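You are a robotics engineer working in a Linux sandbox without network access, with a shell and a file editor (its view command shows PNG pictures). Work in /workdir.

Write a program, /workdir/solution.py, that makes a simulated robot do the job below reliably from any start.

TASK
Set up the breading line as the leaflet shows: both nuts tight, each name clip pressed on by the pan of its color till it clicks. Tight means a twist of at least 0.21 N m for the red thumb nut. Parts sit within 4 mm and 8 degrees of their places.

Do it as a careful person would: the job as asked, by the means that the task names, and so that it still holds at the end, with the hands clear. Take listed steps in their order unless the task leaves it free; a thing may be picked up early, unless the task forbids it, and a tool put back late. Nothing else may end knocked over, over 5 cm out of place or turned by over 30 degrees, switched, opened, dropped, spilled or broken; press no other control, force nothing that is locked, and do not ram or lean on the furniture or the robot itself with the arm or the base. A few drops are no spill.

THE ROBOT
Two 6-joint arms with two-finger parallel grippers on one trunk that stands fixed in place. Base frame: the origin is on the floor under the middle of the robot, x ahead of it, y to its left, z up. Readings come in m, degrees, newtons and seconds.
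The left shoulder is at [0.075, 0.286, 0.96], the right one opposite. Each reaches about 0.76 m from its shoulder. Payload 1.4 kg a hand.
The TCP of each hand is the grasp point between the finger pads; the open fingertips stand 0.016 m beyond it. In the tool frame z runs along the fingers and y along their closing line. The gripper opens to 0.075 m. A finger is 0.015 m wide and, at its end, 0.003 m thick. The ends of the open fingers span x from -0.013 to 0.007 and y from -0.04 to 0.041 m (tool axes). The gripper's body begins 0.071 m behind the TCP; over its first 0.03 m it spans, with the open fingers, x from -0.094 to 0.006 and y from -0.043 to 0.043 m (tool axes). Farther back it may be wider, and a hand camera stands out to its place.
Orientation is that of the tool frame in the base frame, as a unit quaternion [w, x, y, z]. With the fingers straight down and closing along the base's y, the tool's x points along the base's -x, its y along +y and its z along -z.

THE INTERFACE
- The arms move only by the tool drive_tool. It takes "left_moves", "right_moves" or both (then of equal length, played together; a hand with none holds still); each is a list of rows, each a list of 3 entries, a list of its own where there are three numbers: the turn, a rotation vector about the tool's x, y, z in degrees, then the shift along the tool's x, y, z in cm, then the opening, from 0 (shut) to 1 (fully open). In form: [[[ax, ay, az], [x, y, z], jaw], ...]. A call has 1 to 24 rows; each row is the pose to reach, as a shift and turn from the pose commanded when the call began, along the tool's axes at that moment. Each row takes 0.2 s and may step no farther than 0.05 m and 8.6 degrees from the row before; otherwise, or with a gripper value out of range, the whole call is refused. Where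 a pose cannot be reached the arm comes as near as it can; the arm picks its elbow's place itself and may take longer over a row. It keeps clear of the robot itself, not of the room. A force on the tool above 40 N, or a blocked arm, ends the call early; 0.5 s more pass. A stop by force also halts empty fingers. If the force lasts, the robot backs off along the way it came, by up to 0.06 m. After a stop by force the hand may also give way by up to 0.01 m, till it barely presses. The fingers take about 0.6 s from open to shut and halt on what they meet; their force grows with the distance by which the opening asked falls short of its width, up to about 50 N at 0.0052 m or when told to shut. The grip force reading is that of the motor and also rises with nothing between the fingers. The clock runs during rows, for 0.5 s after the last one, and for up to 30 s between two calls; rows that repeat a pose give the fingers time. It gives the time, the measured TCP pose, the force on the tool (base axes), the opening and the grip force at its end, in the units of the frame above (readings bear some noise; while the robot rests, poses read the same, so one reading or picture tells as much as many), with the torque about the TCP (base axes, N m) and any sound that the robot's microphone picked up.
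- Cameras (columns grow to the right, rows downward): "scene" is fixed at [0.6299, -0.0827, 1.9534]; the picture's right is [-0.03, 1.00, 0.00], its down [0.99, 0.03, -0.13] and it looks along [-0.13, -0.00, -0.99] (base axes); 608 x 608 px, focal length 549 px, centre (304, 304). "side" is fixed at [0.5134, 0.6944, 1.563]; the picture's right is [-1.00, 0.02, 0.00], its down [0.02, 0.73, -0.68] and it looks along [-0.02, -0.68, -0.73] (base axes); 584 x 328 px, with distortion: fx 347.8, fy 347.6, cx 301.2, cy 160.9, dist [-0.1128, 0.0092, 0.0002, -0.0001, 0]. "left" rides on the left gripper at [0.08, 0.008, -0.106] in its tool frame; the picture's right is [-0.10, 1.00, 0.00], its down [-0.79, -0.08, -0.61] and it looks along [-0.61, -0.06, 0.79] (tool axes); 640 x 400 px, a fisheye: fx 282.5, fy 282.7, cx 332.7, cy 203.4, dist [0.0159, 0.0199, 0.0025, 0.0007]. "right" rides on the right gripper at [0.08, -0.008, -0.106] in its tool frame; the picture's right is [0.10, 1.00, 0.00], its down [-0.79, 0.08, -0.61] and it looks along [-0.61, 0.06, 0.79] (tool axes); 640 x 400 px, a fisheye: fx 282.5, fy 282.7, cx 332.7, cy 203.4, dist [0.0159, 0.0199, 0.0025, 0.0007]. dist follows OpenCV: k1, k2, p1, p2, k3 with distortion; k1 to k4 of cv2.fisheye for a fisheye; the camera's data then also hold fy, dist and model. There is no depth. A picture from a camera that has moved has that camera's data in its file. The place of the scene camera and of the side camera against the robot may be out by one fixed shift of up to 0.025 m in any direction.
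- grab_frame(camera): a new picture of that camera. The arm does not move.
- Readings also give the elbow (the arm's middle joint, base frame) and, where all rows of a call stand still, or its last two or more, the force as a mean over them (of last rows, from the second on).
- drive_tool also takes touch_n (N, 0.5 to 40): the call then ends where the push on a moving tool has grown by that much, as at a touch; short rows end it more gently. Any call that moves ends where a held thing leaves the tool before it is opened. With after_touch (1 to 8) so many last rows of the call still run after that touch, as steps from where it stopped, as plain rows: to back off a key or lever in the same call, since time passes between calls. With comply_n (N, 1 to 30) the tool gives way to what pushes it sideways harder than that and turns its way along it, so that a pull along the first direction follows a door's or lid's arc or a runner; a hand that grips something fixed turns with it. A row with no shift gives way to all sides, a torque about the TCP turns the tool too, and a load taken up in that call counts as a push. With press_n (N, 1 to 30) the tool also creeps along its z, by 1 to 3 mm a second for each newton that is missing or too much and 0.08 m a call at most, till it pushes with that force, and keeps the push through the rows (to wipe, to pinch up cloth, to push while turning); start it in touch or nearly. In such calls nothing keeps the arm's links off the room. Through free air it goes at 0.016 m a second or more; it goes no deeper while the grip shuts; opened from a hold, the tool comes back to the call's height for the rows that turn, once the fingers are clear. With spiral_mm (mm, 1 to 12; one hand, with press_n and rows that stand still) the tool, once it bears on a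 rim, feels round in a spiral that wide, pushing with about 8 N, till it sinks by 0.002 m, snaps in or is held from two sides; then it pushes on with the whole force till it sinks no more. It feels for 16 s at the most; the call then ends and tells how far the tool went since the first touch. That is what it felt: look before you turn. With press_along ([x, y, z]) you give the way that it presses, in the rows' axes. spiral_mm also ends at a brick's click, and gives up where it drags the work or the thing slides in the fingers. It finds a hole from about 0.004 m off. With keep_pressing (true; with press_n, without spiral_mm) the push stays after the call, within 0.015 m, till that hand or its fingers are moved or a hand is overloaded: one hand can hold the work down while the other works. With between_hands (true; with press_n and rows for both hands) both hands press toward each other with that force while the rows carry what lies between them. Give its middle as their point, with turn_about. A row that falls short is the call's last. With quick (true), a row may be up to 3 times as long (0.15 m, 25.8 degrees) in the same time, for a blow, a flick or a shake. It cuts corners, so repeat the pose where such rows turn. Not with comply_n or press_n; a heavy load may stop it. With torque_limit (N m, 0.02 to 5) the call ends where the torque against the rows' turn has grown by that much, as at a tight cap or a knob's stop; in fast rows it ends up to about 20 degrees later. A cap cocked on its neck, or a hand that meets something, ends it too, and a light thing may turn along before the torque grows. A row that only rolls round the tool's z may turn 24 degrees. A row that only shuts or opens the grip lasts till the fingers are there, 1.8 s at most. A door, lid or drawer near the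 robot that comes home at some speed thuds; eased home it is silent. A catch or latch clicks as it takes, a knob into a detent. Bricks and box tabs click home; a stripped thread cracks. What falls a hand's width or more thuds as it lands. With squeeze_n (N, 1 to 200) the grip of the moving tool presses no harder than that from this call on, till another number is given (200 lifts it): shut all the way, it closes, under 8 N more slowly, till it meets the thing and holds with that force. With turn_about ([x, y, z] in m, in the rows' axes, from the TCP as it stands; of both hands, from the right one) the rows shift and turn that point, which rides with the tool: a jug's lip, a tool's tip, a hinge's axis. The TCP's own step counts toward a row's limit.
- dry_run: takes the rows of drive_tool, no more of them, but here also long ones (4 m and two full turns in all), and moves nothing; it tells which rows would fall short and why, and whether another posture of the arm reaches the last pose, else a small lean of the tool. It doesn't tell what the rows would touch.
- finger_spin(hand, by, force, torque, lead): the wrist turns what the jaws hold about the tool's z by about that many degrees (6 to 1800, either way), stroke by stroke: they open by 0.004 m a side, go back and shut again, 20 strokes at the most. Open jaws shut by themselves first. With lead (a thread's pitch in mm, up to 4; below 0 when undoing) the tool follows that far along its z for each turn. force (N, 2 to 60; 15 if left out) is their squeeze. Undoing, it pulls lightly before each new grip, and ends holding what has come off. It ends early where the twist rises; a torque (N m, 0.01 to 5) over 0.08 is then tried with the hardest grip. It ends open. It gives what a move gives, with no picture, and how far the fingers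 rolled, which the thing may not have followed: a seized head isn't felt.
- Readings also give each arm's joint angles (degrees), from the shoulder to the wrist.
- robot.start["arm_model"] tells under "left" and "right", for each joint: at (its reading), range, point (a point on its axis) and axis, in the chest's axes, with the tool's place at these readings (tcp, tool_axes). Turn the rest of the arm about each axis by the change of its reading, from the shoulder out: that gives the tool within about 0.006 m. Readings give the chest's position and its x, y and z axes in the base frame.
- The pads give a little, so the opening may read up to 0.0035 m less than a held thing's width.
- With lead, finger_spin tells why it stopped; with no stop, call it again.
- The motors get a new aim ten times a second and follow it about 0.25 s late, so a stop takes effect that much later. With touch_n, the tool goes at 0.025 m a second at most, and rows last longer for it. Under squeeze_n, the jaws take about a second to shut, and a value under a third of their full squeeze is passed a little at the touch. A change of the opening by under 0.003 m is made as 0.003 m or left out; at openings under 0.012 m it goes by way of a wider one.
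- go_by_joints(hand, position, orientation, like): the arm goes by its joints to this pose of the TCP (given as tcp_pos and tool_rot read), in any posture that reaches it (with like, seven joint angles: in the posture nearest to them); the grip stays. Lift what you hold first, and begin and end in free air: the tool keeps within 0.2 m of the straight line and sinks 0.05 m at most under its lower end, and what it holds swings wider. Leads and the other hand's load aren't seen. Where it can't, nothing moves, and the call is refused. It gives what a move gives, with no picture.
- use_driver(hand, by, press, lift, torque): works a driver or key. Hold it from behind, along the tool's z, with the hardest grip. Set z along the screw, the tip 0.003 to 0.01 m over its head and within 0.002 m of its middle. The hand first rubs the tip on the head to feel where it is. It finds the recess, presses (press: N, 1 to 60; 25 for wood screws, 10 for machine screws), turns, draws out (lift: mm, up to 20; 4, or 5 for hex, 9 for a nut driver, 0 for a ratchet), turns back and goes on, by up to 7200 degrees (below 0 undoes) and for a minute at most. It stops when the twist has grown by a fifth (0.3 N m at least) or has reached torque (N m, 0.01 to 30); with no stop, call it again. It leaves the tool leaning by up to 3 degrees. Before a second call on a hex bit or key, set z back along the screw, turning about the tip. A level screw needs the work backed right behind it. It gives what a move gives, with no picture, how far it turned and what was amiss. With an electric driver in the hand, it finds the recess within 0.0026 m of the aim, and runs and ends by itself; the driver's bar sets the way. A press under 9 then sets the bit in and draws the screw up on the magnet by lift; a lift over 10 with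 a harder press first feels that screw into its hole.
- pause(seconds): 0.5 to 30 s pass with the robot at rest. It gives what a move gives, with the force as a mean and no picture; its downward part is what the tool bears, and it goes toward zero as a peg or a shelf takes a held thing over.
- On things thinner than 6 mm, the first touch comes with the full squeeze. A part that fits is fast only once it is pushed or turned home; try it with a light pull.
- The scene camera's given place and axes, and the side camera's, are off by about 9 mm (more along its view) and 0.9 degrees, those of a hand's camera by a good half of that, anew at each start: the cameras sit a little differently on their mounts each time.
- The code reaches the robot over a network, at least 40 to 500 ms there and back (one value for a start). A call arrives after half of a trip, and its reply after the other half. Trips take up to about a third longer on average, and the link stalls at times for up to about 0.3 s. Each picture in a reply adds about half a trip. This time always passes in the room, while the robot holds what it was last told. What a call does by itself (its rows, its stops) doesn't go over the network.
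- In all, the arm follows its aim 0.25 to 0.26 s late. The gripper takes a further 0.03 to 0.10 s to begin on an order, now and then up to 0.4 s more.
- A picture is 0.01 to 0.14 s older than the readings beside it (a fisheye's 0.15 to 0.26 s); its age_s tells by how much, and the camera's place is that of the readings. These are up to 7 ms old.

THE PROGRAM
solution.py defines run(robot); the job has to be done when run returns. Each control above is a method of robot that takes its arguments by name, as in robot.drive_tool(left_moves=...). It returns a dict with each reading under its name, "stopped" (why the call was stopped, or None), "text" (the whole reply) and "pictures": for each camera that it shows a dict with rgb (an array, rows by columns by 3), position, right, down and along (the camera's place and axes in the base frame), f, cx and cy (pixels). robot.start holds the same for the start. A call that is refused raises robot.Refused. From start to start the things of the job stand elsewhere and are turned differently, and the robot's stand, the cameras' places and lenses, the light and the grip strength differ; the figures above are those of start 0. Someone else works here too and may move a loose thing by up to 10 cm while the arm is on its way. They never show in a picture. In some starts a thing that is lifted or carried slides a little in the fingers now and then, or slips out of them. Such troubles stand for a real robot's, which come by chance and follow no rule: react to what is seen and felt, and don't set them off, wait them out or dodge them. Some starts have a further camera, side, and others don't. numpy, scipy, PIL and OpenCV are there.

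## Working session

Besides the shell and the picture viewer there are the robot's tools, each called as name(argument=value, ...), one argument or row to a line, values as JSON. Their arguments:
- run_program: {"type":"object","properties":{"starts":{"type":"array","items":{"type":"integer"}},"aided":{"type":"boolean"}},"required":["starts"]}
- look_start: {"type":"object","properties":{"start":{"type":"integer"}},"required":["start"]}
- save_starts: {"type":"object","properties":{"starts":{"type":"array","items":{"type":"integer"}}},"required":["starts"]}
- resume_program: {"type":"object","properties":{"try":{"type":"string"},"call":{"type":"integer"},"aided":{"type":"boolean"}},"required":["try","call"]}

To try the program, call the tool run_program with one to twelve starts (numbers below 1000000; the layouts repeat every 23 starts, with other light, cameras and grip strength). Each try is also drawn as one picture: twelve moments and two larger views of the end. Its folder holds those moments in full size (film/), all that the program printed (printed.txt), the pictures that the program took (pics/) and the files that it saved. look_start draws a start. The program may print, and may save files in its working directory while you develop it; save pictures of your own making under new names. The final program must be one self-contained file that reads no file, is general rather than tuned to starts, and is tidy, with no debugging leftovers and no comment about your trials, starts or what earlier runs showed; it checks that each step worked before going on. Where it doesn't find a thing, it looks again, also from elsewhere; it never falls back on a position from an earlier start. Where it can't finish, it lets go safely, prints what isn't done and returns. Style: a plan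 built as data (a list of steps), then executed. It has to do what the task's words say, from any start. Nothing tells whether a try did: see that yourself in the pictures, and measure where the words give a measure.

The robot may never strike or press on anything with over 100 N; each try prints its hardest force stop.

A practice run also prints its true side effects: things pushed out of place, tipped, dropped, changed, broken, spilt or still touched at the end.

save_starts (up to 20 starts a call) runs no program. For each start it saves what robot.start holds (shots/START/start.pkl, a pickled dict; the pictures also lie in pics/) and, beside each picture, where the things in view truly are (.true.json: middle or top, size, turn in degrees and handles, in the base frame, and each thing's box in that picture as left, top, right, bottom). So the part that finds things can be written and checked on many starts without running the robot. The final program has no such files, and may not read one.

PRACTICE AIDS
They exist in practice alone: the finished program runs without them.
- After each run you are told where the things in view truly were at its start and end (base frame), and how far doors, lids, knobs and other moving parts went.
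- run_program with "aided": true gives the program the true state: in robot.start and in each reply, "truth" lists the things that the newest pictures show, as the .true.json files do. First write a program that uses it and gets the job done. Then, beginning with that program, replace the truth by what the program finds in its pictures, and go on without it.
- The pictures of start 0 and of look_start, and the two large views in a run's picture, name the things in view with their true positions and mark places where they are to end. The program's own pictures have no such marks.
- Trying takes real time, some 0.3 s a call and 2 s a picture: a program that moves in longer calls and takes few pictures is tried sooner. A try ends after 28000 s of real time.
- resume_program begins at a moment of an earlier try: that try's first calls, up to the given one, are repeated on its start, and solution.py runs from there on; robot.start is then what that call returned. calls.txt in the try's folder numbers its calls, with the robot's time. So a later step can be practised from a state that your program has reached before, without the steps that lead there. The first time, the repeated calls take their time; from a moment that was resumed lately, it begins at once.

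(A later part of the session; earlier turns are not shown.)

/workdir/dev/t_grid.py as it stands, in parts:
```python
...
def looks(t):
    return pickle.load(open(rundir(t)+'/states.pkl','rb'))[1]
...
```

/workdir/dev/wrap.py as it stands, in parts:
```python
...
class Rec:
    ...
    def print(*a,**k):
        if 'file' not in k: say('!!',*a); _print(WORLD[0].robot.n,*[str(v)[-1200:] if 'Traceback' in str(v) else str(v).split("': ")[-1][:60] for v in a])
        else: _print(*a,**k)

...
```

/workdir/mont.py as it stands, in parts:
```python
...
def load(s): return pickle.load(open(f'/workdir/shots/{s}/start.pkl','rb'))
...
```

View /workdir/v/b.png

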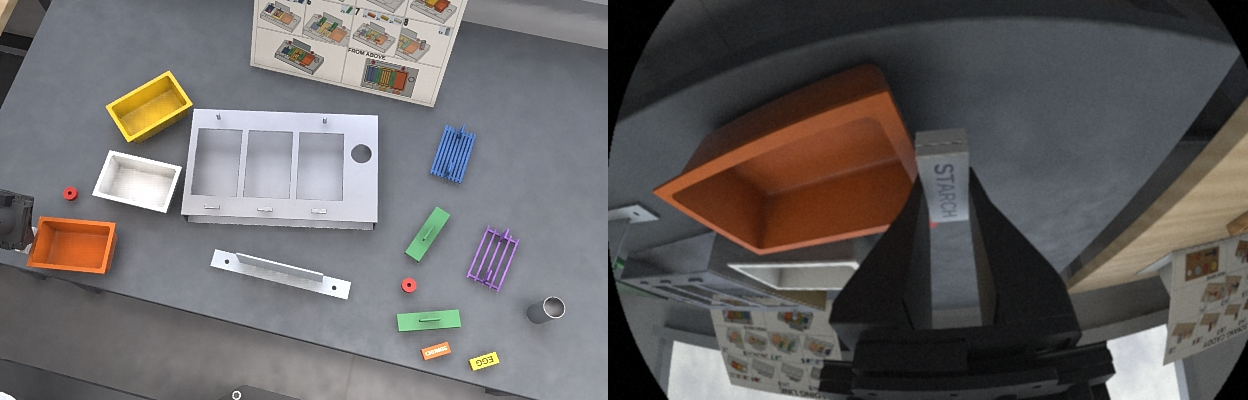

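View /workdir/v/a.png

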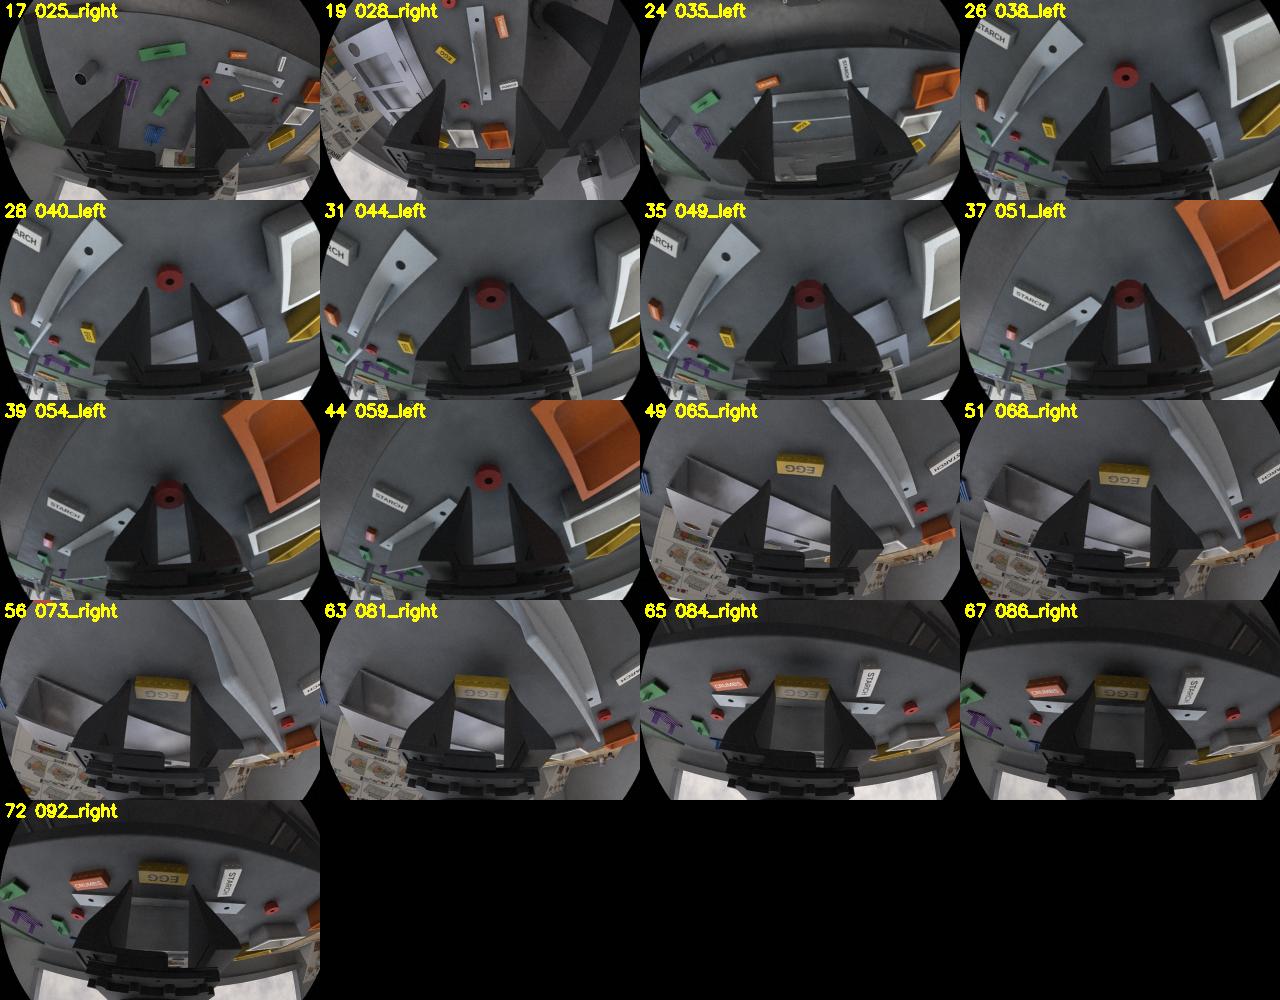

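```bash
cd /workdir && cmp solution.py /tmp/solution_v2.py; cat dev/t_person.py | head -30; cat dev/wrap.py; ls -d runs/05[0-9]_* runs/04[5-9]_* | tr '\n' ' '; cat src/d_view.py | sed -n 60,228p
```

```text
import pickle,glob,numpy as np,sys
for d in sorted(sum([glob.glob(f'/workdir/runs/{r}_start*') for r in sys.argv[1:]],[])):
    try: st,log=pickle.load(open(d+'/log.pkl','rb'))
    except Exception: continue
    log=[l for l in log if l[0]!='note']; last={}; tcp={}; n0=len(open(d+'/calls.txt').read().strip().split('\n'))-len(log)
    for k,(n,a,r) in enumerate(log):
        old=dict(tcp)
        for h in('left','right'):
            if h+'_tcp_pos' in r: tcp[h]=np.array(r[h+'_tcp_pos'])
        by={}
        for o in r.get('truth') or []: by.setdefault(o['name'],[]).append(o)
        for name,L in by.items():
            if name in last and len(last[name][1])>=len(L) and old:
                for o in L:
                    p=min(last[name][1],key=lambda p:np.linalg.norm(np.subtract(p['centre'],o['centre']))); m=np.subtract(o['centre'],p['centre'])
                    d0=min(np.linalg.norm(t-p['centre']) for t in old.values()); d1=min(np.linalg.norm(t-o['centre']) for t in tcp.values())
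                    if np.linalg.norm(m)>.025 and min(d0,d1)>.09 and name!='breading frame' and k-last[name][0]<3:
                        print(d.split('/')[-1],n0+k+1,'%.0fs'%r.get('time_s',0),name,p['centre'],m.round(3),'yaw',p['yaw'],o['yaw'],'d %.2f %.2f'%(d0,d1))
            if len(L)>=len(last.get(name,(0,[]))[1]) : last[name]=(k,L)


def wrap(d,p=360): return (d+p/2)%p-p/2
import pickle as _pk, time as _t, base64 as _b, zlib as _z, traceback as _tb, os as _os, sys as _sys
class Rec:
    def __init__(s,robot): s.r=robot; s.start=robot.start; s.Refused=robot.Refused; s.log=[]; s.n=globals().get('CALL0',0); s.truth=None; s.time=0
    def __getattr__(s,n):
        f=getattr(s.r,n)
        def g(**k):
            d=f(**k); s.n+=1
            if d.get('truth'): s.truth=d['truth']
            if n!='grab_frame':
                if d.get('stopped'): say('!! STOP',s.n,d['stopped'][:90])
                snd=[l for l in d['text'].split('\n') if 'sound' in l.lower() or 'heard' in l.lower()]
                if snd: say('!! SND',s.n,snd)
            s.log.append(_z.compress(_pk.dumps((n,k,dict(d,pictures={c:dict(p,rgb=cv2.imencode('.jpg',p['rgb'],[1,96,cv2.IMWRITE_JPEG_SAMPLING_FACTOR,cv2.IMWRITE_JPEG_SAMPLING_FACTOR_444])[1]) for c,p in d['pictures'].items()}) if n=='grab_frame' else {a:b for a,b in d.items() if a!='pictures'})),1)); s.time=d.get('time_s',getattr(s,'time',0)); return d
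        return g
    def note(s,*a): s.log.append(_z.compress(_pk.dumps(('note',a,None))))
    def save(s):
        _pk.dump((s.start,[_pk.loads(_z.decompress(l)) for l in s.log]),open('log.pkl','wb'))
np.set_printoptions(suppress=True,precision=1,linewidth=200)
def g6(v): return np.r_[v[:3]/MM,v[3:]/DEG]
def ori(yaw=0,pitch=0): return rot_z(yaw)@rot_y(-pitch)@FINGERS_DOWN
def _draw(fit,sc=2):
    im=cv2.resize((255*(fit.view.rgb/255.)**.8).astype('u1'),None,fx=sc,fy=sc,interpolation=cv2.INTER_CUBIC)
    if len(fit.owner)>=10:
        for p,m in zip(fit.linearise(fit.state)[0],fit.match):
            cv2.circle(im,tuple(int(v) for v in ((p+.5)*sc-.5)*8),5,(0,255,0) if m>0.3 else (255,0,255),-1,cv2.LINE_AA,3)
    return im[::-1,::-1,::-1].copy() if fit.view.fisheye else im[...,::-1]
def _state(world):
    return dict(parts={n:{k:(v.hand if k=='holder' and v else SEATS.index(v) if k=='seat' and v else v) for k,v in vars(p).items() if k not in('shape','kind')} for n,p in world.parts.items()},
        arms={a.hand:{k:(v.name if k=='load' and v else v) for k,v in vars(a).items() if k not in('robot','reply')} for a in world.arms},
        world={k:v for k,v in vars(world).items() if k not in('robot','parts','frame','arms')})
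def _restore(world,st):
    arms={a.hand:a for a in world.arms}; vars(world).update(st['world'])
    if 'table' in st: world.table=np.array([[.3,-.5],[.8,.5]])
    for n,d in st['parts'].items():
        p=world.parts[n]; vars(p).update(d); p.holder=arms.get(p.holder); p.seat=None if p.seat is None else SEATS[p.seat]
        if p.cov.shape==(6,6): p.cov=block_diag(p.cov,np.zeros((3,3)))
    for h,d in st['arms'].items():
        a=arms[h]; vars(a).update(d); a.load=world.parts.get(a.load)
        if globals().get('RESET'): a.band=FRICTION
STATES={}; LOOKS=[]; VERBOSE=False; FOCUS=[None]
def mark(world,name):
    STATES[name]=(world.robot.n,_pk.dumps(_state(world))); print('MARK',name,world.robot.n,flush=True)
_look=World.look
def _look2(self,arm,*a,**k):
    before=_pk.dumps(_state(self)); fit=_look(self,arm,*a,**k); n=self.robot.n
    LOOKS.append((n,arm.hand,before,_pk.dumps(_state(self))))
    _os.makedirs('fit',exist_ok=True); cv2.imwrite(f'fit/{n:04d}.jpg',_draw(fit),[1,75])
    if True:
        f=arm.load or FOCUS[0]
        say('             look',n,g6(gap(fit.camera,fit.starts[0])),'frame %.2f/%d'%(self.frame.agreement,self.frame.seen),f and '%s %.2f/%d'%(f.name,f.agreement,f.seen))
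    return fit
World.look=_look2
def guarded(robot,body):
    robot=Rec(robot)
    if 'RESUME' in globals():
        pic=dict(rgb=np.zeros((8,8,3),'u1'),right=EX,down=EY,along=EZ,position=EX,f=1,cx=0,cy=0); robot.start=dict(robot.start,pictures=dict(left=pic,right=pic))
        for h in SIDE:
            for k,v in(('_tool_rot',[1,0,0,0]),('_tcp_pos',[.3,0,1]),('_opening',0)): robot.start.setdefault(h+k,v)
    world=WORLD[0]=World(robot)
    if 'RESUME' in globals(): _restore(world,_pk.loads(_z.decompress(_b.b64decode(RESUME))))
    try: body(world)
    except Exception: print(_tb.format_exc()[-1200:])
    robot.save(); _pk.dump((STATES,LOOKS),open('states.pkl','wb'))
_follow=Arm.follow
def _follow2(self,path,*a,**k):
    q,b,w=self.joints,self.bias,self.band
    try: _follow(self,path,*a,**k)
    finally: self.robot.note('follow',self.hand,self.robot.n,q,np.array(path)[-1],self.joints,b,w,k.get('free',True))
Arm.follow=_follow2
LOGF=open('trace.txt','w') if 'open' in dir(__builtins__) or True else None
def say(*a): print(*a,file=LOGF,flush=True)
_TN={'frame':'breading frame','white pan':'white breading pan','yellow pan':'yellow breading pan','orange pan':'orange breading pan','guard':'splash guard','bridge':'drip bridge','nut':'red thumb nut','egg clip':'egg name clip','crumbs clip':'crumbs name clip','starch clip':'starch name clip','cup':'fork cup'}
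def true_rel(world,part):
    T=world.robot.truth; T=T['things'] if isinstance(T,dict) else T
    if not T: return ''
    n=part.name.rstrip(' 12'); c=[o for o in T if o['name']==_TN.get(n,n)]; f=[o for o in T if o['name']=='breading frame']
    if not c or not f: return 'unseen'
    o=min(c,key=lambda o:length(np.array(o['centre'][:2])-part.pose[:2,3])); f=f[0]
    F=flat_pose(*f['centre'][:2],f['yaw'])@pose((-0.0275,-0.0015,0))
    if part is world.frame: return 'TRUE %.3f %.3f %.0f'%(*F[:2,3],f['yaw'])
    p=apply(inverse(F),o['centre'])/MM; return 'TRUE(%.0f %.0f z%.0f yaw%.0f tilt%.0f)'%(p[0],p[1],(o['foot_top_z'][0]-TABLE)/MM,wrap(o['yaw']-f['yaw']),o['tilt'])
def clock(world):
    return '%4d %4.0fs'%(world.robot.n,world.robot.time)
WORLD=[None]
def _trace(name,before=None,after=None):
    f=globals()[name]
    def g(*a,**k):
        w=WORLD[0]
        if before: say(clock(w),name,before(*a))
        r=f(*a,**k)
        try:
            if after: say(clock(w),' ',name,'->',after(r,*a))
        except Exception as e: say('trace error',name,e)
        return r
    globals()[name]=g
def _rel(w,p): 
    at=inverse(w.frame.pose)@p.pose; return '%s (%.1f %.1f z%.1f yaw%.1f tilt%.1f) %.2f/%d %s'%(p.name,*at[:3,3]/MM,yaw_of(at),tilt_of(at),p.agreement,p.seen,true_rel(w,p))
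def _gn(kind,g): return 'p%d h%d'%(PITCHES[g%14],g//28)
def _mv(w,p,way,seat=None):
    FOCUS[0]=p; mark(w,'m%d'%w.robot.n,True)
    return '%s %s %s t%d cost %.1f %s'%(p.name,way.arm.hand,_gn(p.kind,way.grasp),TWISTS[way.twist],way.cost,'seat' if way.spot is None else 'spot %.2f %.2f %.2f'%tuple(way.spot[:3,3]))
def _tw(w,t):
    FOCUS[0]=w.frame; mark(w,'m%d'%w.robot.n,True)
    return '%s %s from %.3f %.3f %.0f to %.3f %.3f %.0f'%(t.arm.hand,_gn(FRAME,t.grasp),*w.frame.pose[:2,3],yaw_of(w.frame.pose),*t.frames[-1][:2,3],yaw_of(t.frames[-1]))
def mark(world,name,quiet=False):
    STATES[name]=(world.robot.n,_pk.dumps(_state(world)))
if 'move' in globals():
    _trace('move',_mv); _trace('tow_frame',_tw,lambda r,w,t:'%.3f %.3f %.1f %.2f %s'%(*w.frame.pose[:2,3],yaw_of(w.frame.pose),w.frame.agreement,true_rel(w,w.frame)))
    _trace('pick',None,lambda r,w,a,p,ap,g,*k:'open %.1f off %s %.2f/%d'%(a.opening/MM,g6(gap(inverse(p.in_hand),g)),p.agreement,p.seen)); _trace('stand_up',lambda w,p:(FOCUS.__setitem__(0,p),mark(w,'m%d'%w.robot.n),'')[2],lambda r,w,p:'%s %s'%(r,_rel(w,p)))
    _trace('close_in',None,lambda r,w,a,*k:_rel(w,a.load)); _trace('held_fast',None,lambda r,w,a,s:'%s %s'%(r,_rel(w,a.load))); _trace('check_guard',None,lambda r,w:_rel(w,w.parts['guard'])); _trace('look_down_on',None,lambda r,w,*k:' '.join('%s:%.2f/%d:%.0f,%.0f,%.0f'%(p.name[:2],p.agreement,p.seen,length(misfit(w,p,p.seat)[:2])/MM,misfit(w,p,p.seat)[2]/MM,length(misfit(w,p,p.seat)[3:])/DEG) for p in w.seated())); _trace('let_go',lambda w,a,*k:_rel(w,a.load),lambda r,w,*k:_rel(w,FOCUS[0]))
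    _trace('screw_down',lambda w,n:(FOCUS.__setitem__(0,n),mark(w,'m%d'%w.robot.n),n.name)[2],lambda r,w,n:_rel(w,n)); _trace('recover',lambda w:'',lambda r,w:' '.join('%.2f'%p.mark for p in w.loose()))
    _trace('press_home',None,lambda r,a:'%s %s'%(r,a.reply[a.hand+'_ft_force'])); _trace('next_offset',None,lambda r,w,a,s,m:'%s after %s %s'%(r/MM,np.array(m[-1])/MM,true_rel(w,a.load)))
    _print=print
    def print(*a,**k):
        if 'file' not in k: say('!!',*a); _print(WORLD[0].robot.n,*[str(v)[-1200:] if 'Traceback' in str(v) else str(v).split("': ")[-1][:60] for v in a])
        else: _print(*a,**k)

_bear=Arm.bear
def _bear2(self,path,force=(0,0,0),pace=GENTLE,**k):
    _bear(self,path,force,pace,**k)
    if pace is STEADY: say(clock(WORLD[0]),'stroke',self.hand,'T',self.reply[self.hand+'_torque'][2],'o%.1f'%(self.opening/MM),true_rel(WORLD[0],FOCUS[0]))
Arm.bear=_bear2
def _mid(w,p): return '%s (%.0f %.0f z%.0f yaw%.0f tilt%.0f)'%(p.name,*(apply(inverse(w.frame.pose)@p.pose,p.shape.bounds.mean(0))/MM),wrap(yaw_of(p.pose)-yaw_of(w.frame.pose)),tilt_of(p.pose))
def _tmid(world,part):
    T=world.robot.truth or []; n=part.name.rstrip(' 12'); c=[o for o in T if o['name']==_TN.get(n,n)]; f=[o for o in T if o['name']=='breading frame']
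    if not c or not f: return 'unseen'
    o=min(c,key=lambda o:length(np.array(o['centre'][:2])-part.pose[:2,3])); f=f[0]; F=flat_pose(*f['centre'][:2],f['yaw'])@pose((-0.0275,-0.0015,0))
    return 'TRUE(%.0f %.0f z%.0f yaw%.0f tilt%.0f)'%(*(apply(inverse(F),o['centre'])/MM),wrap(o['yaw']-f['yaw']),o['tilt'])
if 'hunt' in globals():
    _trace('hunt',lambda w,p:(FOCUS.__setitem__(0,p),mark(w,'h%d'%w.robot.n),p.name)[2],lambda r,w,p:_mid(w,p)+' '+_tmid(w,p))
    _lay=Part.lay
    def _lay2(self,at,f): _lay(self,at,f); say(clock(WORLD[0]),'   lay',_mid(WORLD[0],self))
    Part.lay=_lay2
runs/045_start141 runs/045_start143 runs/045_start145 runs/045_start146 runs/045_start147 runs/045_start148 runs/048_start146 runs/049_start146 runs/050_start299 runs/050_start302 runs/050_start303 runs/050_start306 runs/050_start309 runs/050_start313 runs/050_start316 runs/050_start317 runs/050_start318 runs/050_start319 runs/050_start320 runs/050_start321 runs/051_start318 runs/052_start1 runs/053_start323 runs/054_start323 runs/055_start323 runs/056_start345 runs/056_start346 runs/056_start347 runs/056_start350 runs/056_start351 runs/056_start353 runs/056_start354 runs/056_start356 runs/056_start357 runs/056_start358 runs/056_start360 runs/056_start362 runs/057_start1012 runs/057_start1013 runs/057_start1014 runs/057_start1015 runs/057_start1016 runs/057_start1017 runs/057_start1018 runs/057_start1019 runs/057_start1020 runs/057_start1021 runs/057_start1022 runs/057_start1023 runs/058_start1013 runs/058_start1014 runs/058_start1021 runs/059_start1021         colour = sum(self.sample(line + k * along) for k in (-2, -1, 0, 1, 2)) / 5
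        slope = length(colour[:, 4:] - colour[:, :-4]) + length(colour[:, 3:-1] - colour[:, 1:-3])
        contrast = slope / np.sqrt(colour[:, 2:-2].mean(-1).clip(0) + 20)
        return offsets[2:-2], contrast ** 2 / (contrast ** 2 + EDGE_CONTRAST ** 2)


class Body:
    """A shape at a pose, with the doubt about that pose. It may ride on another body or on the camera.
    Rounded edges make a thing look a little smaller or larger than it is; its stretch takes that up."""

    def __init__(self, name, shape, at, spread, carrier=None):
        self.name, self.shape, self.pose, self.carrier = name, shape, at, carrier
        self.stretch, self.cov = np.zeros(3), np.zeros((9, 9))
        self.doubt(spread)
        self.seen = self.matched = 0.0

    def doubt(self, deviations):
        """Sets the doubt about the pose, from standard deviations or a covariance."""
        self.cov[:6], self.cov[:, :6] = 0, 0
        self.cov[:6, :6] = np.diag(deviations ** 2) if deviations.ndim == 1 else deviations

    def move_to(self, at):
        """Sets the pose; the doubt about it turns along."""
        turned = at[:3, :3] @ self.pose[:3, :3].T
        turned = block_diag(turned, turned, np.eye(3))
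        self.pose, self.cov = at, turned @ self.cov @ turned.T

    @property
    def agreement(self):
        return self.matched / max(self.seen, 1e-6)


def spread(shift, height, tilt, yaw):
    """Standard deviations of a pose, from mm and degrees."""
    return np.array([shift * MM, shift * MM, height * MM, tilt * DEG, tilt * DEG, yaw * DEG])


class Fit:
    """Moves a camera and bodies, within their covariances, till the bodies' edges lie on the picture's.
    Screens are further bodies that only hide what lies behind them."""

    def __init__(self, view, camera, camera_cov, bodies, screens=()):
        self.view, self.bodies, self.screens = view, bodies, screens
        self.starts = [camera] + [body.pose for body in bodies]
        names = ["camera"] + [body.name for body in bodies]
        self.carriers = np.array([names.index(body.carrier) if body.carrier in names else -1 for body in bodies])
        self.prior = block_diag(camera_cov, np.zeros((3, 3)), *[body.cov for body in bodies])
        self.prior += 1e-14 * np.eye(len(self.prior))
        self.stiffness = inverse(self.prior)
        self.state = np.zeros(len(self.prior))
        self.cov = self.prior
        self.camera = camera

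    def poses(self, state):
        poses = [nudge(start, step[:6]) for start, step in zip(self.starts, state.reshape(-1, 9))]
        return poses[0], [at if k < 0 else poses[k] @ inverse(self.starts[k]) @ at
                          for k, at in zip(self.carriers, poses[1:])]

    def choose_samples(self):
        """Keeps the edge samples that nothing hides."""
        camera, poses = self.poses(self.state)
        eye, into_camera = camera[:3, 3], inverse(camera)
        edges = [body.shape.edges(apply(inverse(at), eye)) for body, at in zip(self.bodies, poses)]
        owner = np.concatenate([np.full(len(points), k) for k, (points, _) in enumerate(edges)])
        world = np.vstack([apply(at, points) for at, (points, _) in zip(poses, edges)])
        keep = np.flatnonzero(self.view.shows(self.view.project(apply(into_camera, world))))
        for body, at in [*zip(self.bodies, poses), *((body, body.pose) for body in self.screens)]:
            keep = keep[~body.shape.hides(apply(inverse(at), eye), apply(inverse(at), world[keep]))]
        self.owner = owner[keep]
        self.points = np.vstack([points for points, _ in edges])[keep]
        self.steps = np.vstack([steps for _, steps in edges])[keep]

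    def linearise(self, state):
        """The samples' pixels, normals and weights, and how the state moves them along the normals."""
        camera, poses = self.poses(state)
        at = np.array(poses)[self.owner]
        stretches = state.reshape(-1, 9)[1:, 6:] + [body.stretch for body in self.bodies]
        arm = np.einsum("nij,nj->ni", at[:, :3, :3], self.points * (1 + stretches[self.owner]))
        sight = arm + at[:, :3, 3] - camera[:3, 3]
        pixels = self.view.project(sight @ camera[:3, :3])
        slopes = np.stack([self.view.project((sight + 1e-5 * axis) @ camera[:3, :3]) - pixels
                           for axis in np.eye(3)], -1) / 1e-5
        along = np.einsum("nij,njk,nk->ni", slopes, at[:, :3, :3], self.steps)
        normals = unit(along[:, ::-1] * (1, -1))
        push = np.einsum("ni,nij->nj", normals, slopes)
        swell = np.einsum("ni,nij->nj", push, at[:, :3, :3]) * self.points
        jacobian = np.zeros((len(pixels), len(poses) + 1, 9))
        jacobian[np.arange(len(pixels)), self.owner + 1] = np.c_[push, np.cross(arm, push), swell]
        jacobian[:, 0, :6] = -np.c_[push, np.cross(sight, push)]
        for k in set(self.carriers) - {-1}:
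            riding = self.carriers[self.owner] == k
            lever = sight[riding] + camera[:3, 3] - [camera, *poses][k][:3, 3]
            jacobian[riding, k, :6] += np.c_[push[riding], np.cross(lever, push[riding])]
        return pixels, normals, np.minimum(length(along) / 5, 1.0), jacobian.reshape(len(pixels), -1)

    def search(self, width, draws=3000, best=5):
        """The most promising of many states drawn from the prior, with the camera's doubt so many times wider."""
        pixels, normals, weight, jacobian = self.linearise(self.state)
        weight = weight / np.sqrt(np.bincount(self.owner, weight))[self.owner]
        if width > 1:
            weight[self.carriers[self.owner] == 0] *= 1e-3
        random = np.random.default_rng(0)
        pick = random.random(len(weight)) < weight * 500 / weight.sum()
        pixels, normals, jacobian = pixels[pick], normals[pick], jacobian[pick]
        white = random.standard_normal((draws, len(self.state))) * random.uniform(0.3, 1.3, (draws, 1))
        white[:, :6] *= width
        white[:, 6:] /= width
        steps = white @ np.linalg.cholesky(self.prior).T
        shifts = steps @ jacobian.T
        reach = int(np.clip(np.percentile(np.abs(shifts), 99), 6, 70))
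        _, strength = self.view.edge_profiles(pixels, normals, reach)
        blur = 1 + 2 * max(2, reach // 4)
        strength = cv2.blur(cv2.dilate(strength, np.ones((1, blur), np.uint8)), (blur, 1))
        index = np.clip((shifts + reach) * 2 + 0.5, 0, 4 * reach).astype(int)
        return self.state + steps[np.argsort(-strength[np.arange(len(pixels)), index].sum(1))[:best]]

    def settle(self, state, widths):
        """Pulls the samples onto nearby edges, from ever nearer by. Gives the state and its score."""
        for width in widths:
            pixels, normals, weight, jacobian = self.linearise(state)
            offsets, strength = self.view.edge_profiles(pixels, normals, int(2 * width + 2))
            before, middle, after = strength[:, :-2], strength[:, 1:-1], strength[:, 2:]
            peaks = middle * ((middle > before) & (middle >= after))
            places = offsets[1:-1] + 0.25 * ((after - before) / (2 * middle - before - after + 1e-6)).clip(-1, 1)
            for _ in range(3):
                pull = peaks * np.exp(-0.5 * (places / width) ** 2)
                total = pull.sum(1)
                miss = (pull * places).sum(1) / (total + 1e-9)
                trust = weight * total / (total + 0.3) / max(width, 0.8) ** 2
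                normal = (jacobian.T * trust) @ jacobian + self.stiffness
                step = np.linalg.solve(normal, jacobian.T @ (trust * miss) - self.stiffness @ state)
                state = state + step
                places = places - (jacobian @ step)[:, None]
        self.cov, self.weight = inverse(normal), weight
        self.match = (peaks * np.exp(-0.5 * places ** 2)).max(1)
        return state, weight @ self.match - 0.25 * state @ self.stiffness @ state

    def solve(self, searches=(), enough=1):
        """Does the fit, after searches of some widths unless enough of the samples match without them.
        Writes the results to self.camera and the bodies."""
        self.choose_samples()
        if len(self.owner) >= 10:
            tries = [self.settle(self.state, (4, 2.5, 1.5))]
            if self.weight @ self.match < enough * self.weight.sum():
                tries += [self.settle(state, (6, 4, 2.5, 1.5)) for width in searches for state in self.search(width)]
            self.state = max(tries, key=lambda outcome: outcome[1])[0]
            self.choose_samples()
        for body in self.bodies:
            body.seen = body.matched = 0.0
        self.score = 0.0
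        if len(self.owner) >= 10:
            self.state, self.score = self.settle(self.state, (2, 1.4, 1.0, 0.8))
            self.camera, poses = self.poses(self.state)
            for k, (body, at) in enumerate(zip(self.bodies, poses)):
                own, block = self.owner == k, slice(9 * k + 9, 9 * k + 18)
                body.pose, body.cov = at, self.cov[block, block].copy()
                body.stretch = body.stretch + self.state[block][6:]
                body.seen, body.matched = self.weight[own].sum(), self.weight[own] @ self.match[own]
        return self

    def blank_others(self, body):
        """Takes the other bodies' edges out of the picture, so that they lend this one no support."""
        for k, other in enumerate(self.bodies):
            if other is not body and other.seen:
                ends = self.points[self.owner == k, None] + self.steps[self.owner == k, None] * [[-0.5], [0.5]]
                lines = self.view.project(apply(inverse(self.camera) @ other.pose, ends))
                cv2.polylines(self.view.usable, lines.round().astype(np.int32), False, 0, 2)
```

```bash
cd /workdir && export OMP_NUM_THREADS=1 OPENBLAS_NUM_THREADS=1 && cat > dev/_t.py <<'EOF'
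import pickle,glob,numpy as np,sys
out={}
for d in sorted(sum([glob.glob(f'/workdir/runs/{r}_start*') for r in ('050','056','057','045')],[])):
    try: S,L=pickle.load(open(d+'/states.pkl','rb'))
    except Exception as e: print(d,e); continue
    rows=[]
    for n,hand,b,a in L:
        P=pickle.loads(a)['parts']
        rows.append((n,hand,{k:(p['seen'],p['matched'],p['carrier'],p['holder'],p['lost_at'] is not None,p['pose'][:3,3].copy()) for k,p in P.items()}))
    out[d.split('/')[-1]]=rows
pickle.dump(out,open('/tmp/looks.pkl','wb')); print(len(out))
EOF
time python dev/_t.py; cat > dev/_t2.py <<'EOF'
import pickle,numpy as np,sys
O=pickle.load(open('/tmp/looks.pkl','rb')); LEV,CAP=float(sys.argv[1]),float(sys.argv[2])
for d,rows in O.items():
    c={}; best={}; pos={}; jumps=[]
    for n,h,P in rows:
        for k,(s,m,car,hold,lost,p) in P.items():
            if k=='frame' or car or hold or lost: c[k]=0; pos.pop(k,0); continue
            if k in pos and np.linalg.norm(pos[k]-p)>.02: jumps.append('%s@%d:%.0fmm c%.1f'%(k,n,1e3*np.linalg.norm(pos[k]-p),c[k])); c[k]=0
            pos[k]=p
            if s>0: c[k]=max(0,c.get(k,0)+min(s,CAP)/CAP*(LEV-m/s))
            if c.get(k,0)>best.get(k,(0,0))[0]: best[k]=(c[k],n)
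    print(d[:3]+d[9:],' '.join('%s %.2f@%d;'%(k,*v) for k,v in sorted(best.items(),key=lambda kv:-kv[1][0])[:4] if v[0]>.15),'| JUMPS' if jumps else '',*jumps[:4])
EOF
python dev/_t2.py 0.25 40
```

```text
/workdir/runs/045_start141 [Errno 2] No such file or directory: '/workdir/runs/045_start141/states.pkl'
/workdir/runs/045_start143 [Errno 2] No such file or directory: '/workdir/runs/045_start143/states.pkl'
/workdir/runs/045_start147 [Errno 2] No such file or directory: '/workdir/runs/045_start147/states.pkl'
/workdir/runs/050_start299 [Errno 2] No such file or directory: '/workdir/runs/050_start299/states.pkl'
/workdir/runs/050_start302 [Errno 2] No such file or directory: '/workdir/runs/050_start302/states.pkl'
/workdir/runs/050_start306 [Errno 2] No such file or directory: '/workdir/runs/050_start306/states.pkl'
/workdir/runs/050_start313 [Errno 2] No such file or directory: '/workdir/runs/050_start313/states.pkl'
/workdir/runs/050_start316 [Errno 2] No such file or directory: '/workdir/runs/050_start316/states.pkl'
/workdir/runs/050_start318 [Errno 2] No such file or directory: '/workdir/runs/050_start318/states.pkl'
/workdir/runs/050_start319 [Errno 2] No such file or directory: '/workdir/runs/050_start319/states.pkl'
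/workdir/runs/050_start320 [Errno 2] No such file or directory: '/workdir/runs/050_start320/states.pkl'
/workdir/runs/050_start321 [Errno 2] No such file or directory: '/workdir/runs/050_start321/states.pkl'
/workdir/runs/056_start345 [Errno 2] No such file or directory: '/workdir/runs/056_start345/states.pkl'
/workdir/runs/056_start346 [Errno 2] No such file or directory: '/workdir/runs/056_start346/states.pkl'
/workdir/runs/056_start347 [Errno 2] No such file or directory: '/workdir/runs/056_start347/states.pkl'
/workdir/runs/056_start350 [Errno 2] No such file or directory: '/workdir/runs/056_start350/states.pkl'
/workdir/runs/056_start351 [Errno 2] No such file or directory: '/workdir/runs/056_start351/states.pkl'
/workdir/runs/056_start353 [Errno 2] No such file or directory: '/workdir/runs/056_start353/states.pkl'
/workdir/runs/056_start354 [Errno 2] No such file or directory: '/workdir/runs/056_start354/states.pkl'
/workdir/runs/056_start356 [Errno 2] No such file or directory: '/workdir/runs/056_start356/states.pkl'
/workdir/runs/056_start357 [Errno 2] No such file or directory: '/workdir/runs/056_start357/states.pkl'
/workdir/runs/056_start358 [Errno 2] No such file or directory: '/workdir/runs/056_start358/states.pkl'
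/workdir/runs/056_start360 [Errno 2] No such file or directory: '/workdir/runs/056_start360/states.pkl'
/workdir/runs/056_start362 [Errno 2] No such file or directory: '/workdir/runs/056_start362/states.pkl'
/workdir/runs/057_start1012 [Errno 2] No such file or directory: '/workdir/runs/057_start1012/states.pkl'
/workdir/runs/057_start1013 [Errno 2] No such file or directory: '/workdir/runs/057_start1013/states.pkl'
/workdir/runs/057_start1014 [Errno 2] No such file or directory: '/workdir/runs/057_start1014/states.pkl'
/workdir/runs/057_start1015 [Errno 2] No such file or directory: '/workdir/runs/057_start1015/states.pkl'
/workdir/runs/057_start1016 [Errno 2] No such file or directory: '/workdir/runs/057_start1016/states.pkl'
/workdir/runs/057_start1017 [Errno 2] No such file or directory: '/workdir/runs/057_start1017/states.pkl'
/workdir/runs/057_start1018 [Errno 2] No such file or directory: '/workdir/runs/057_start1018/states.pkl'
/workdir/runs/057_start1019 [Errno 2] No such file or directory: '/workdir/runs/057_start1019/states.pkl'
/workdir/runs/057_start1020 [Errno 2] No such file or directory: '/workdir/runs/057_start1020/states.pkl'
/workdir/runs/057_start1021 [Errno 2] No such file or directory: '/workdir/runs/057_start1021/states.pkl'
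/workdir/runs/057_start1022 [Errno 2] No such file or directory: '/workdir/runs/057_start1022/states.pkl'
/workdir/runs/057_start1023 [Errno 2] No such file or directory: '/workdir/runs/057_start1023/states.pkl'
6
045145  | JUMPS egg clip@298:766mm c0.0 starch clip@298:705mm c0.0
045146  | JUMPS egg clip@236:84mm c0.1
045148 orange pan 0.46@32; | JUMPS orange pan@41:83mm c0.5 nut 2@41:334mm c0.0
050303 nut 1 0.17@186; | JUMPS nut 1@196:568mm c0.2 nut 2@196:575mm c0.0
050309  
050317 crumbs clip 0.22@74; 
real	0m1.419s
user	0m0.500s
sys	0m0.190s
```

```bash
cd /workdir && export OMP_NUM_THREADS=1 OPENBLAS_NUM_THREADS=1 && ls runs/*/states.pkl | cut -d/ -f2 | cut -c1-3 | uniq -c | tr '\n' ' '; ls runs/056_start345; cat > dev/_t.py <<'EOF'
import pickle,glob,numpy as np,sys
out={}
for f in sorted(glob.glob('/workdir/runs/0[3-6]*_start*/states.pkl')):
    S,L=pickle.load(open(f,'rb')); rows=[]
    if len(L)<40: continue
    for n,hand,b,a in L:
        P=pickle.loads(a)['parts']
        rows.append((n,hand,{k:(p['seen'],p['matched'],p['carrier'],p['holder'],p.get('lost_at') is not None,p['pose'][:3,3].copy()) for k,p in P.items()}))
    out[f.split('/')[-2]]=rows
pickle.dump(out,open('/tmp/looks.pkl','wb')); print(len(out))
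EOF
time python dev/_t.py; python dev/_t2.py 0.25 40 | cut -c1-170 | awk 'NF>1'
```

```text
      1 014       1 015       1 017       1 018       1 019       1 020       1 021       1 022       1 023       1 024       1 025       1 026       1 027       1 028       6 029       1 031       1 032       1 033       1 034       6 035       1 036       2 037       3 038       1 039       1 040       1 041       3 042       6 044       3 045       3 050       1 051       1 053       1 054       1 055       3 058       1 064       1 065       1 066       1 067       1 068       1 069 calls.txt
film.png
fit
log.pkl
printed.txt
solution.py
trace.txt
29
03522  | JUMPS egg clip@48:21mm c0.0 egg clip@57:77mm c0.1
03733 nut 2 0.24@46; | JUMPS nut 2@55:83mm c0.2 guard@172:91mm c0.0
03743  | JUMPS bridge 1@730:102mm c0.0 bridge 2@730:104mm c0.0
038101 starch clip 0.24@187; yellow pan 0.18@275; | JUMPS starch clip@196:59mm c0.2
038103 bridge 1 4.50@256; 
real	0m2.708s
user	0m1.504s
sys	0m0.368s
Traceback (most recent call last):
  File "/workdir/dev/_t2.py", line 8, in <module>
    if k in pos and np.linalg.norm(pos[k]-p)>.02: jumps.append('%s@%d:%.0fmm c%.1f'%(k,n,1e3*np.linalg.norm(pos[k]-p),c[k])); c[k]=0
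                                                                                                                      ~^^^
KeyError: 'nut 1'
```

```bash
cd /workdir && cat src/h_find.py; sed -n 1,58p src/d_view.py
```

```text
# ---------------------------------------------------------------- finding parts anywhere on the table

CELL = 0.003
GROUND = np.stack(np.meshgrid(np.arange(0.17, 0.95, CELL), np.arange(-0.8, 0.8, CELL), indexing="ij"), -1)


def outside(kind, points):
    """How far points, given in a part's own x and y, lie outside its outline."""
    if kind.period == 0:
        return length(points) - kind.outline[0, 1]
    return np.maximum(kind.outline[:, 0] - points, points - kind.outline[:, 1]).max(-1)


def likeness(tints, colour):
    """From 0 to 1, how well tints agree with a colour."""
    brightness, chroma, wanted = tints[..., 0], tints[..., 1:], np.array(colour[1:])
    if length(wanted) < 0.1:
        return np.clip(brightness / (0.6 * colour[0]) - 0.3, 0, 1) * np.exp(-(length(chroma - wanted) / 0.16) ** 2)
    along = chroma @ unit(wanted)
    across = length(chroma - along[..., None] * unit(wanted))
    return np.clip(1.6 * along / length(wanted) - 0.2, 0, 1) * np.exp(-(across / (0.3 * along.clip(0.2))) ** 2)


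def correlate(image, pattern):
    return cv2.filter2D(image.astype(np.float32), -1, pattern.astype(np.float32), borderType=cv2.BORDER_CONSTANT)


class Chart:
    """A picture redrawn as seen from above, to search for parts by their colour and outline.
    None is sought nearer to the robot than front."""

    def __init__(self, view, camera, front=0):
        self.view, self.camera, self.front = view, camera, front
        colours, shown = self.layer(TABLE)
        middle = shown & (np.abs(GROUND[..., 0] - 0.58) < 0.2) & (np.abs(GROUND[..., 1]) < 0.6)
        self.table = np.median(colours[middle if middle.sum() > 500 else shown], 0)

    def layer(self, height):
        return self.view.from_above(self.camera, np.dstack([GROUND, np.full(GROUND.shape[:2], height)]))

    def against_table(self, colours):
        red, green, blue = np.moveaxis(np.log((colours.clip(0) + 4) / (self.table + 4)), -1, 0)
        return np.dstack([(red + green + blue) / 3, red - green, green - blue])

    def tints(self, height):
        colours, shown = self.layer(height)
        return self.against_table(colours) * shown[..., None]

    def tints_at(self, points):
        return self.against_table(self.view.from_above(self.camera, points[None])[0])[0]

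    def covered(self, shape, at, height):
        """Which cells of the layer at this height a part covers in the picture."""
        eye, points = self.camera[:3, 3], apply(at, shape.points)
        spots = eye[:2] + (points[:, :2] - eye[:2]) * ((eye[2] - height) / (eye[2] - points[:, 2:]))
        cells = ((spots - GROUND[0, 0]) / CELL).round().astype(np.int32)[:, ::-1]
        return cv2.fillConvexPoly(np.zeros(GROUND.shape[:2], np.uint8), cv2.convexHull(cells), 1) > 0

    def colour_scores(self, kind, colour, tints, free, yaws):
        """For each yaw and each cell, how well the colours there suit a part's outline.
        Glare on its label can take nearly all colour from a clip, so any clip's colour will do, or mere brightness."""
        inner = likeness(tints, colour) * free
        if kind is CLIP:
            inner = np.max([likeness(tints, YELLOW), likeness(tints, ORANGE), likeness(tints * EX, WHITE)], 0) * free
        strange = (1 - np.exp(-(length(tints * (0.3, 1, 1)) / 0.15) ** 2)) * free
        bands = [(inner, -1, 0, 1), (np.maximum(inner, 0.5 * strange), 0.003, 0.014, -1)]
        if kind is CUP:
            glint = tints[..., 0] * free
            bands = [(glint, -0.004, 0.001, 1), (glint, -0.012, -0.005, -0.5), (glint, 0.003, 0.008, -0.5),
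                     (strange, -1, 0.02, -0.5)]
        half = int(length(np.abs(kind.outline).max(1)) / CELL) + 8
        cells = np.stack(np.mgrid[-half:half + 1, -half:half + 1], -1) * CELL
        scores = np.zeros((len(yaws), *inner.shape), np.float32)
        for score, yaw in zip(scores, yaws):
            beyond = outside(kind, cells @ rot_z(yaw)[:2, :2])
            for image, low, high, weight in bands:
                band = (beyond > low) & (beyond <= high)
                score += correlate(image, band * (weight / band.sum()))
        return scores

    def edge_scores(self, kind, tints, free, yaws):
        """For each yaw and each cell, how well the edges there suit those of a part's top.
        Directions are squared as complex numbers, so that an edge counts whichever side of it is brighter."""
        shape, slope = kind.shape, np.dstack(np.gradient(tints[..., 0])) @ (1, 1j)
        edges = gaussian_filter(slope ** 2 / (np.abs(slope) ** 2 + 0.03 ** 2) * free, 1)
        top, half = np.abs(shape.points[:, 2] - kind.face_height) < 1e-4, int(length(shape.points).max() / CELL) + 1
        scores = np.zeros((len(yaws), *edges.shape), np.float32)
        for score, yaw in zip(scores, yaws):
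            points, steps = (values[top] @ rot_z(yaw)[:2].T for values in (shape.points, shape.steps))
            pattern = np.zeros((2 * half + 1,) * 2, complex)
            np.add.at(pattern, tuple((points / CELL + half).round().astype(int).T), -(unit(steps) @ (1, 1j)) ** 2)
            score += (correlate(edges.real, pattern.real) + correlate(edges.imag, pattern.imag)) / top.sum()
        return scores

    def candidates(self, kind, colour, others, count=4):
        """Likely poses of a part that stands on the table among others, the best first, each with its score."""
        height = TABLE + kind.face_height
        tints, yaws = self.tints(height), np.arange(0, max(kind.period, 1), {FRAME: 2, GUARD: 6}.get(kind, 12))
        free = ~np.any([self.covered(*other, height) for other in others] + [tints[..., 0] == 0], 0)
        scores = 0 if kind is FRAME else self.colour_scores(kind, colour, tints, free, yaws)
        scores += self.edge_scores(kind, tints, free, yaws) if kind in (FRAME, GUARD, CUP) else 0
        best, found = np.where(GROUND[..., 0] > self.front, scores.max(0), -9), []
        for _ in range(count):
            cell = np.unravel_index(best.argmax(), best.shape)
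            found.append((flat_pose(*GROUND[cell], yaws[scores[:, cell[0], cell[1]].argmax()]), best[cell]))
            best[length(GROUND - GROUND[cell]) < 0.03] = -9
        return found

    def find(self, kind, colour, others, camera_doubt=np.zeros(6)):
        """The best fit of a part among its candidates: its pose, a mark of up to 1, and the camera's pose."""
        results, found = [], self.candidates(kind, colour, others)
        for at, score in found:
            if score < found[0][1] - 0.3:
                break
            for start in [at, kind.turned_round(at)][:1 + (kind.period == 360)]:
                body = Body("part", kind.shape, start, spread(5, 0.3, 0.2, 5 * (kind.period > 0)))
                fit = Fit(self.view, self.camera, np.diag(camera_doubt ** 2), [body]).solve(NEAR)
                results.append((body.pose, 0.7 * body.agreement + 0.3 * score, fit.camera))
        return max(results, key=lambda result: result[1])

    def find_leaflet(self, frame):
        """The leaflet, which stands somewhere behind the frame, by its outline."""
        x, y = apply(frame, (*FRAME.outline.mean(1), 0))[:2]
        starts = itertools.product((0.19, 0.25), (-0.12, 0, 0.12), (-102, -90, -78))
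        sheets = [Body("leaflet", LEAFLET, flat_pose(x + ahead, y + aside, yaw), spread(25, 1, 0.7, 4))
                  for ahead, aside, yaw in starts]
        return max(sheets, key=lambda sheet: Fit(self.view, self.camera, np.zeros((6, 6)), [sheet]).solve(NEAR).score)


# ---------------------------------------------------------------- pictures and fitting shapes to them

EDGE_CONTRAST = 3.0
NEAR, NEAR_AND_FAR = (1,), (1, 3)


class View:
    """One picture with its camera's lens and stated pose."""

    def __init__(self, picture):
        self.rgb = np.ascontiguousarray(picture["rgb"])
        u, _, vt = np.linalg.svd(np.array([picture["right"], picture["down"], picture["along"]]).T)
        self.stated = pose(picture["position"], u @ vt)
        self.focal = np.array([picture["f"], picture.get("fy", picture["f"])])
        self.centre = np.array([picture["cx"], picture["cy"]])
        self.dist = picture.get("dist")
        self.fisheye = picture.get("model") == "fisheye"
        self.smooth = cv2.GaussianBlur(self.rgb.astype(np.float32), (0, 0), 0.6)
        self.usable = np.zeros(self.rgb.shape[:2], np.uint8)
        self.usable[3:-3, 3:-3] = 1
        if self.fisheye:
            lit = (cv2.blur(self.smooth.max(-1), (5, 5)) > 14).astype(np.uint8)
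            self.usable &= cv2.erode(lit, np.ones((7, 7), np.uint8))

    def project(self, points):
        """The pixels of points given in the camera's axes."""
        plane, depth = points[..., :2], points[..., 2:]
        if self.fisheye:
            radius = length(plane)[..., None] + 1e-12
            angle = np.arctan2(radius, depth)
            plane = plane / radius * angle * np.polyval([*self.dist[3::-1], 1], np.minimum(angle, 1.6) ** 2)
        else:
            plane = plane / np.maximum(depth, 1e-3)
            if self.dist is not None:
                square = np.minimum((plane ** 2).sum(-1, keepdims=True), 2.0)
                plane = plane * (1 + square * (self.dist[0] + square * self.dist[1]))
        return self.centre + self.focal * plane

    def shows(self, pixels):
        height, width = self.usable.shape
        column, row = np.clip(pixels + 0.5, 0, (width - 1, height - 1)).astype(int).T
        return self.usable[row, column].T > 0

    def sample(self, pixels):
        pixels = pixels.astype(np.float32)
        return cv2.remap(self.smooth, pixels[..., 0], pixels[..., 1], cv2.INTER_CUBIC,
                         borderMode=cv2.BORDER_REPLICATE)

    def from_above(self, camera, grid):
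        """The picture's colours at a grid of points, and where it shows them."""
        points = apply(inverse(camera), grid)
        pixels = self.project(points)
        return self.sample(pixels), self.shows(pixels) & (points[..., 2] > 0)

    def edge_profiles(self, pixels, normals, reach):
        """Offsets along each normal, and the strength (0 to 1) of an edge across it at each offset."""
        offsets = np.arange(-reach - 1, reach + 1.1, 0.5)
        line = pixels[:, None] + offsets[None, :, None] * normals[:, None]
```

```bash
cd /workdir && sed -i 's/-p),c\[k\]))/-p),c.get(k,0)))/' dev/_t2.py; python dev/_t2.py 0.25 40 | cut -c1-200 | awk 'NF>1'; python - <<'EOF'
import pickle,numpy as np
O=pickle.load(open('/tmp/looks.pkl','rb'))
for d,k,a,b in(('045_start148','orange pan',0,60),('038_start103','bridge 1',0,400)):
    print(d,k,' '.join('%d:%.2f/%d'%(n,P[k][1]/max(P[k][0],1e-6),P[k][0]) for n,h,P in O[d] if a<=n<=b and P[k][0]>3))
# distribution for loose parts
A=np.array([(s,m/s) for d,r in O.items() for n,h,P in r for k,(s,m,car,hold,lost,p) in P.items() if k!='frame' and not(car or hold or lost) and s>3 and (d,k)!=('038_start103','bridge 1')])
for lo,hi in((3,8),(8,12),(12,25),(25,50),(50,100),(100,999)):
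    x=A[(A[:,0]>lo)&(A[:,0]<=hi),1]; print(lo,hi,len(x),np.percentile(x,[.1,.5,1,5,50]).round(2),(x<.3).sum(),(x<.2).sum())
print(sum(map(len,O.values())))
EOF
```

```text
03522  | JUMPS egg clip@48:21mm c0.0 egg clip@57:77mm c0.1
03733 nut 2 0.24@46; | JUMPS nut 2@55:83mm c0.2 guard@172:91mm c0.0
03743  | JUMPS bridge 1@730:102mm c0.0 bridge 2@730:104mm c0.0
038101 starch clip 0.24@187; yellow pan 0.18@275; | JUMPS starch clip@196:59mm c0.2
038103 bridge 1 4.50@256; 
03995  | JUMPS nut 1@632:493mm c0.0 nut 2@632:494mm c0.0 nut 1@753:495mm c0.0 nut 2@753:495mm c0.0
042123 white pan 1.60@911; 
042130  | JUMPS nut 1@126:378mm c0.0 nut 2@126:380mm c0.0
042133 guard 0.66@206; | JUMPS guard@35:32mm c0.2 guard@132:34mm c0.0 nut 1@132:75mm c0.0 nut 2@132:75mm c0.0
044142 nut 2 0.28@228; 
044143 cup 2.28@235; 
045145  | JUMPS egg clip@298:766mm c0.0 starch clip@298:705mm c0.0
045146  | JUMPS egg clip@236:84mm c0.1
045148 orange pan 0.46@32; | JUMPS orange pan@41:83mm c0.5 nut 2@41:334mm c0.0
050303 nut 1 0.17@186; | JUMPS nut 1@196:568mm c0.2 nut 2@196:575mm c0.0
050317 crumbs clip 0.22@74; 
0581021 nut 2 0.23@285; 
045_start148 orange pan 11:0.87/200 17:0.71/60 19:0.78/100 24:0.73/118 29:0.02/151 32:0.02/147 41:0.81/122
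038_start103 bridge 1 11:0.56/44 13:0.47/46 17:0.73/85 24:0.58/84 29:0.05/71 31:0.05/73 34:0.06/63 37:0.07/96 40:0.05/187 42:0.05/190 47:0.05/186 52:0.05/45 55:0.08/45 58:0.09/44 63:0.08/44 65:0.27/24 67:0.31/24 72:0.28/24 74:0.09/41 79:0.09/40 81:0.11/39 84:0.09/40 97:0.08/126 99:0.07/128 101:0.04/120 105:0.08/126 119:0.02/37 121:0.03/16 124:0.04/16 129:0.03/24 231:0.04/3 236:0.11/54 238:0.11/50 240:0.11/43 256:0.09/61
3 8 1050 [0.   0.01 0.04 0.27 0.65] 63 33
8 12 729 [0.01 0.12 0.21 0.36 0.66] 20 7
12 25 2507 [0.03 0.25 0.32 0.46 0.71] 20 8
25 50 3403 [0.05 0.27 0.34 0.47 0.71] 22 14
50 100 3554 [0.03 0.26 0.32 0.47 0.73] 27 14
100 999 3469 [0.03 0.24 0.27 0.33 0.68] 91 13
2990
```

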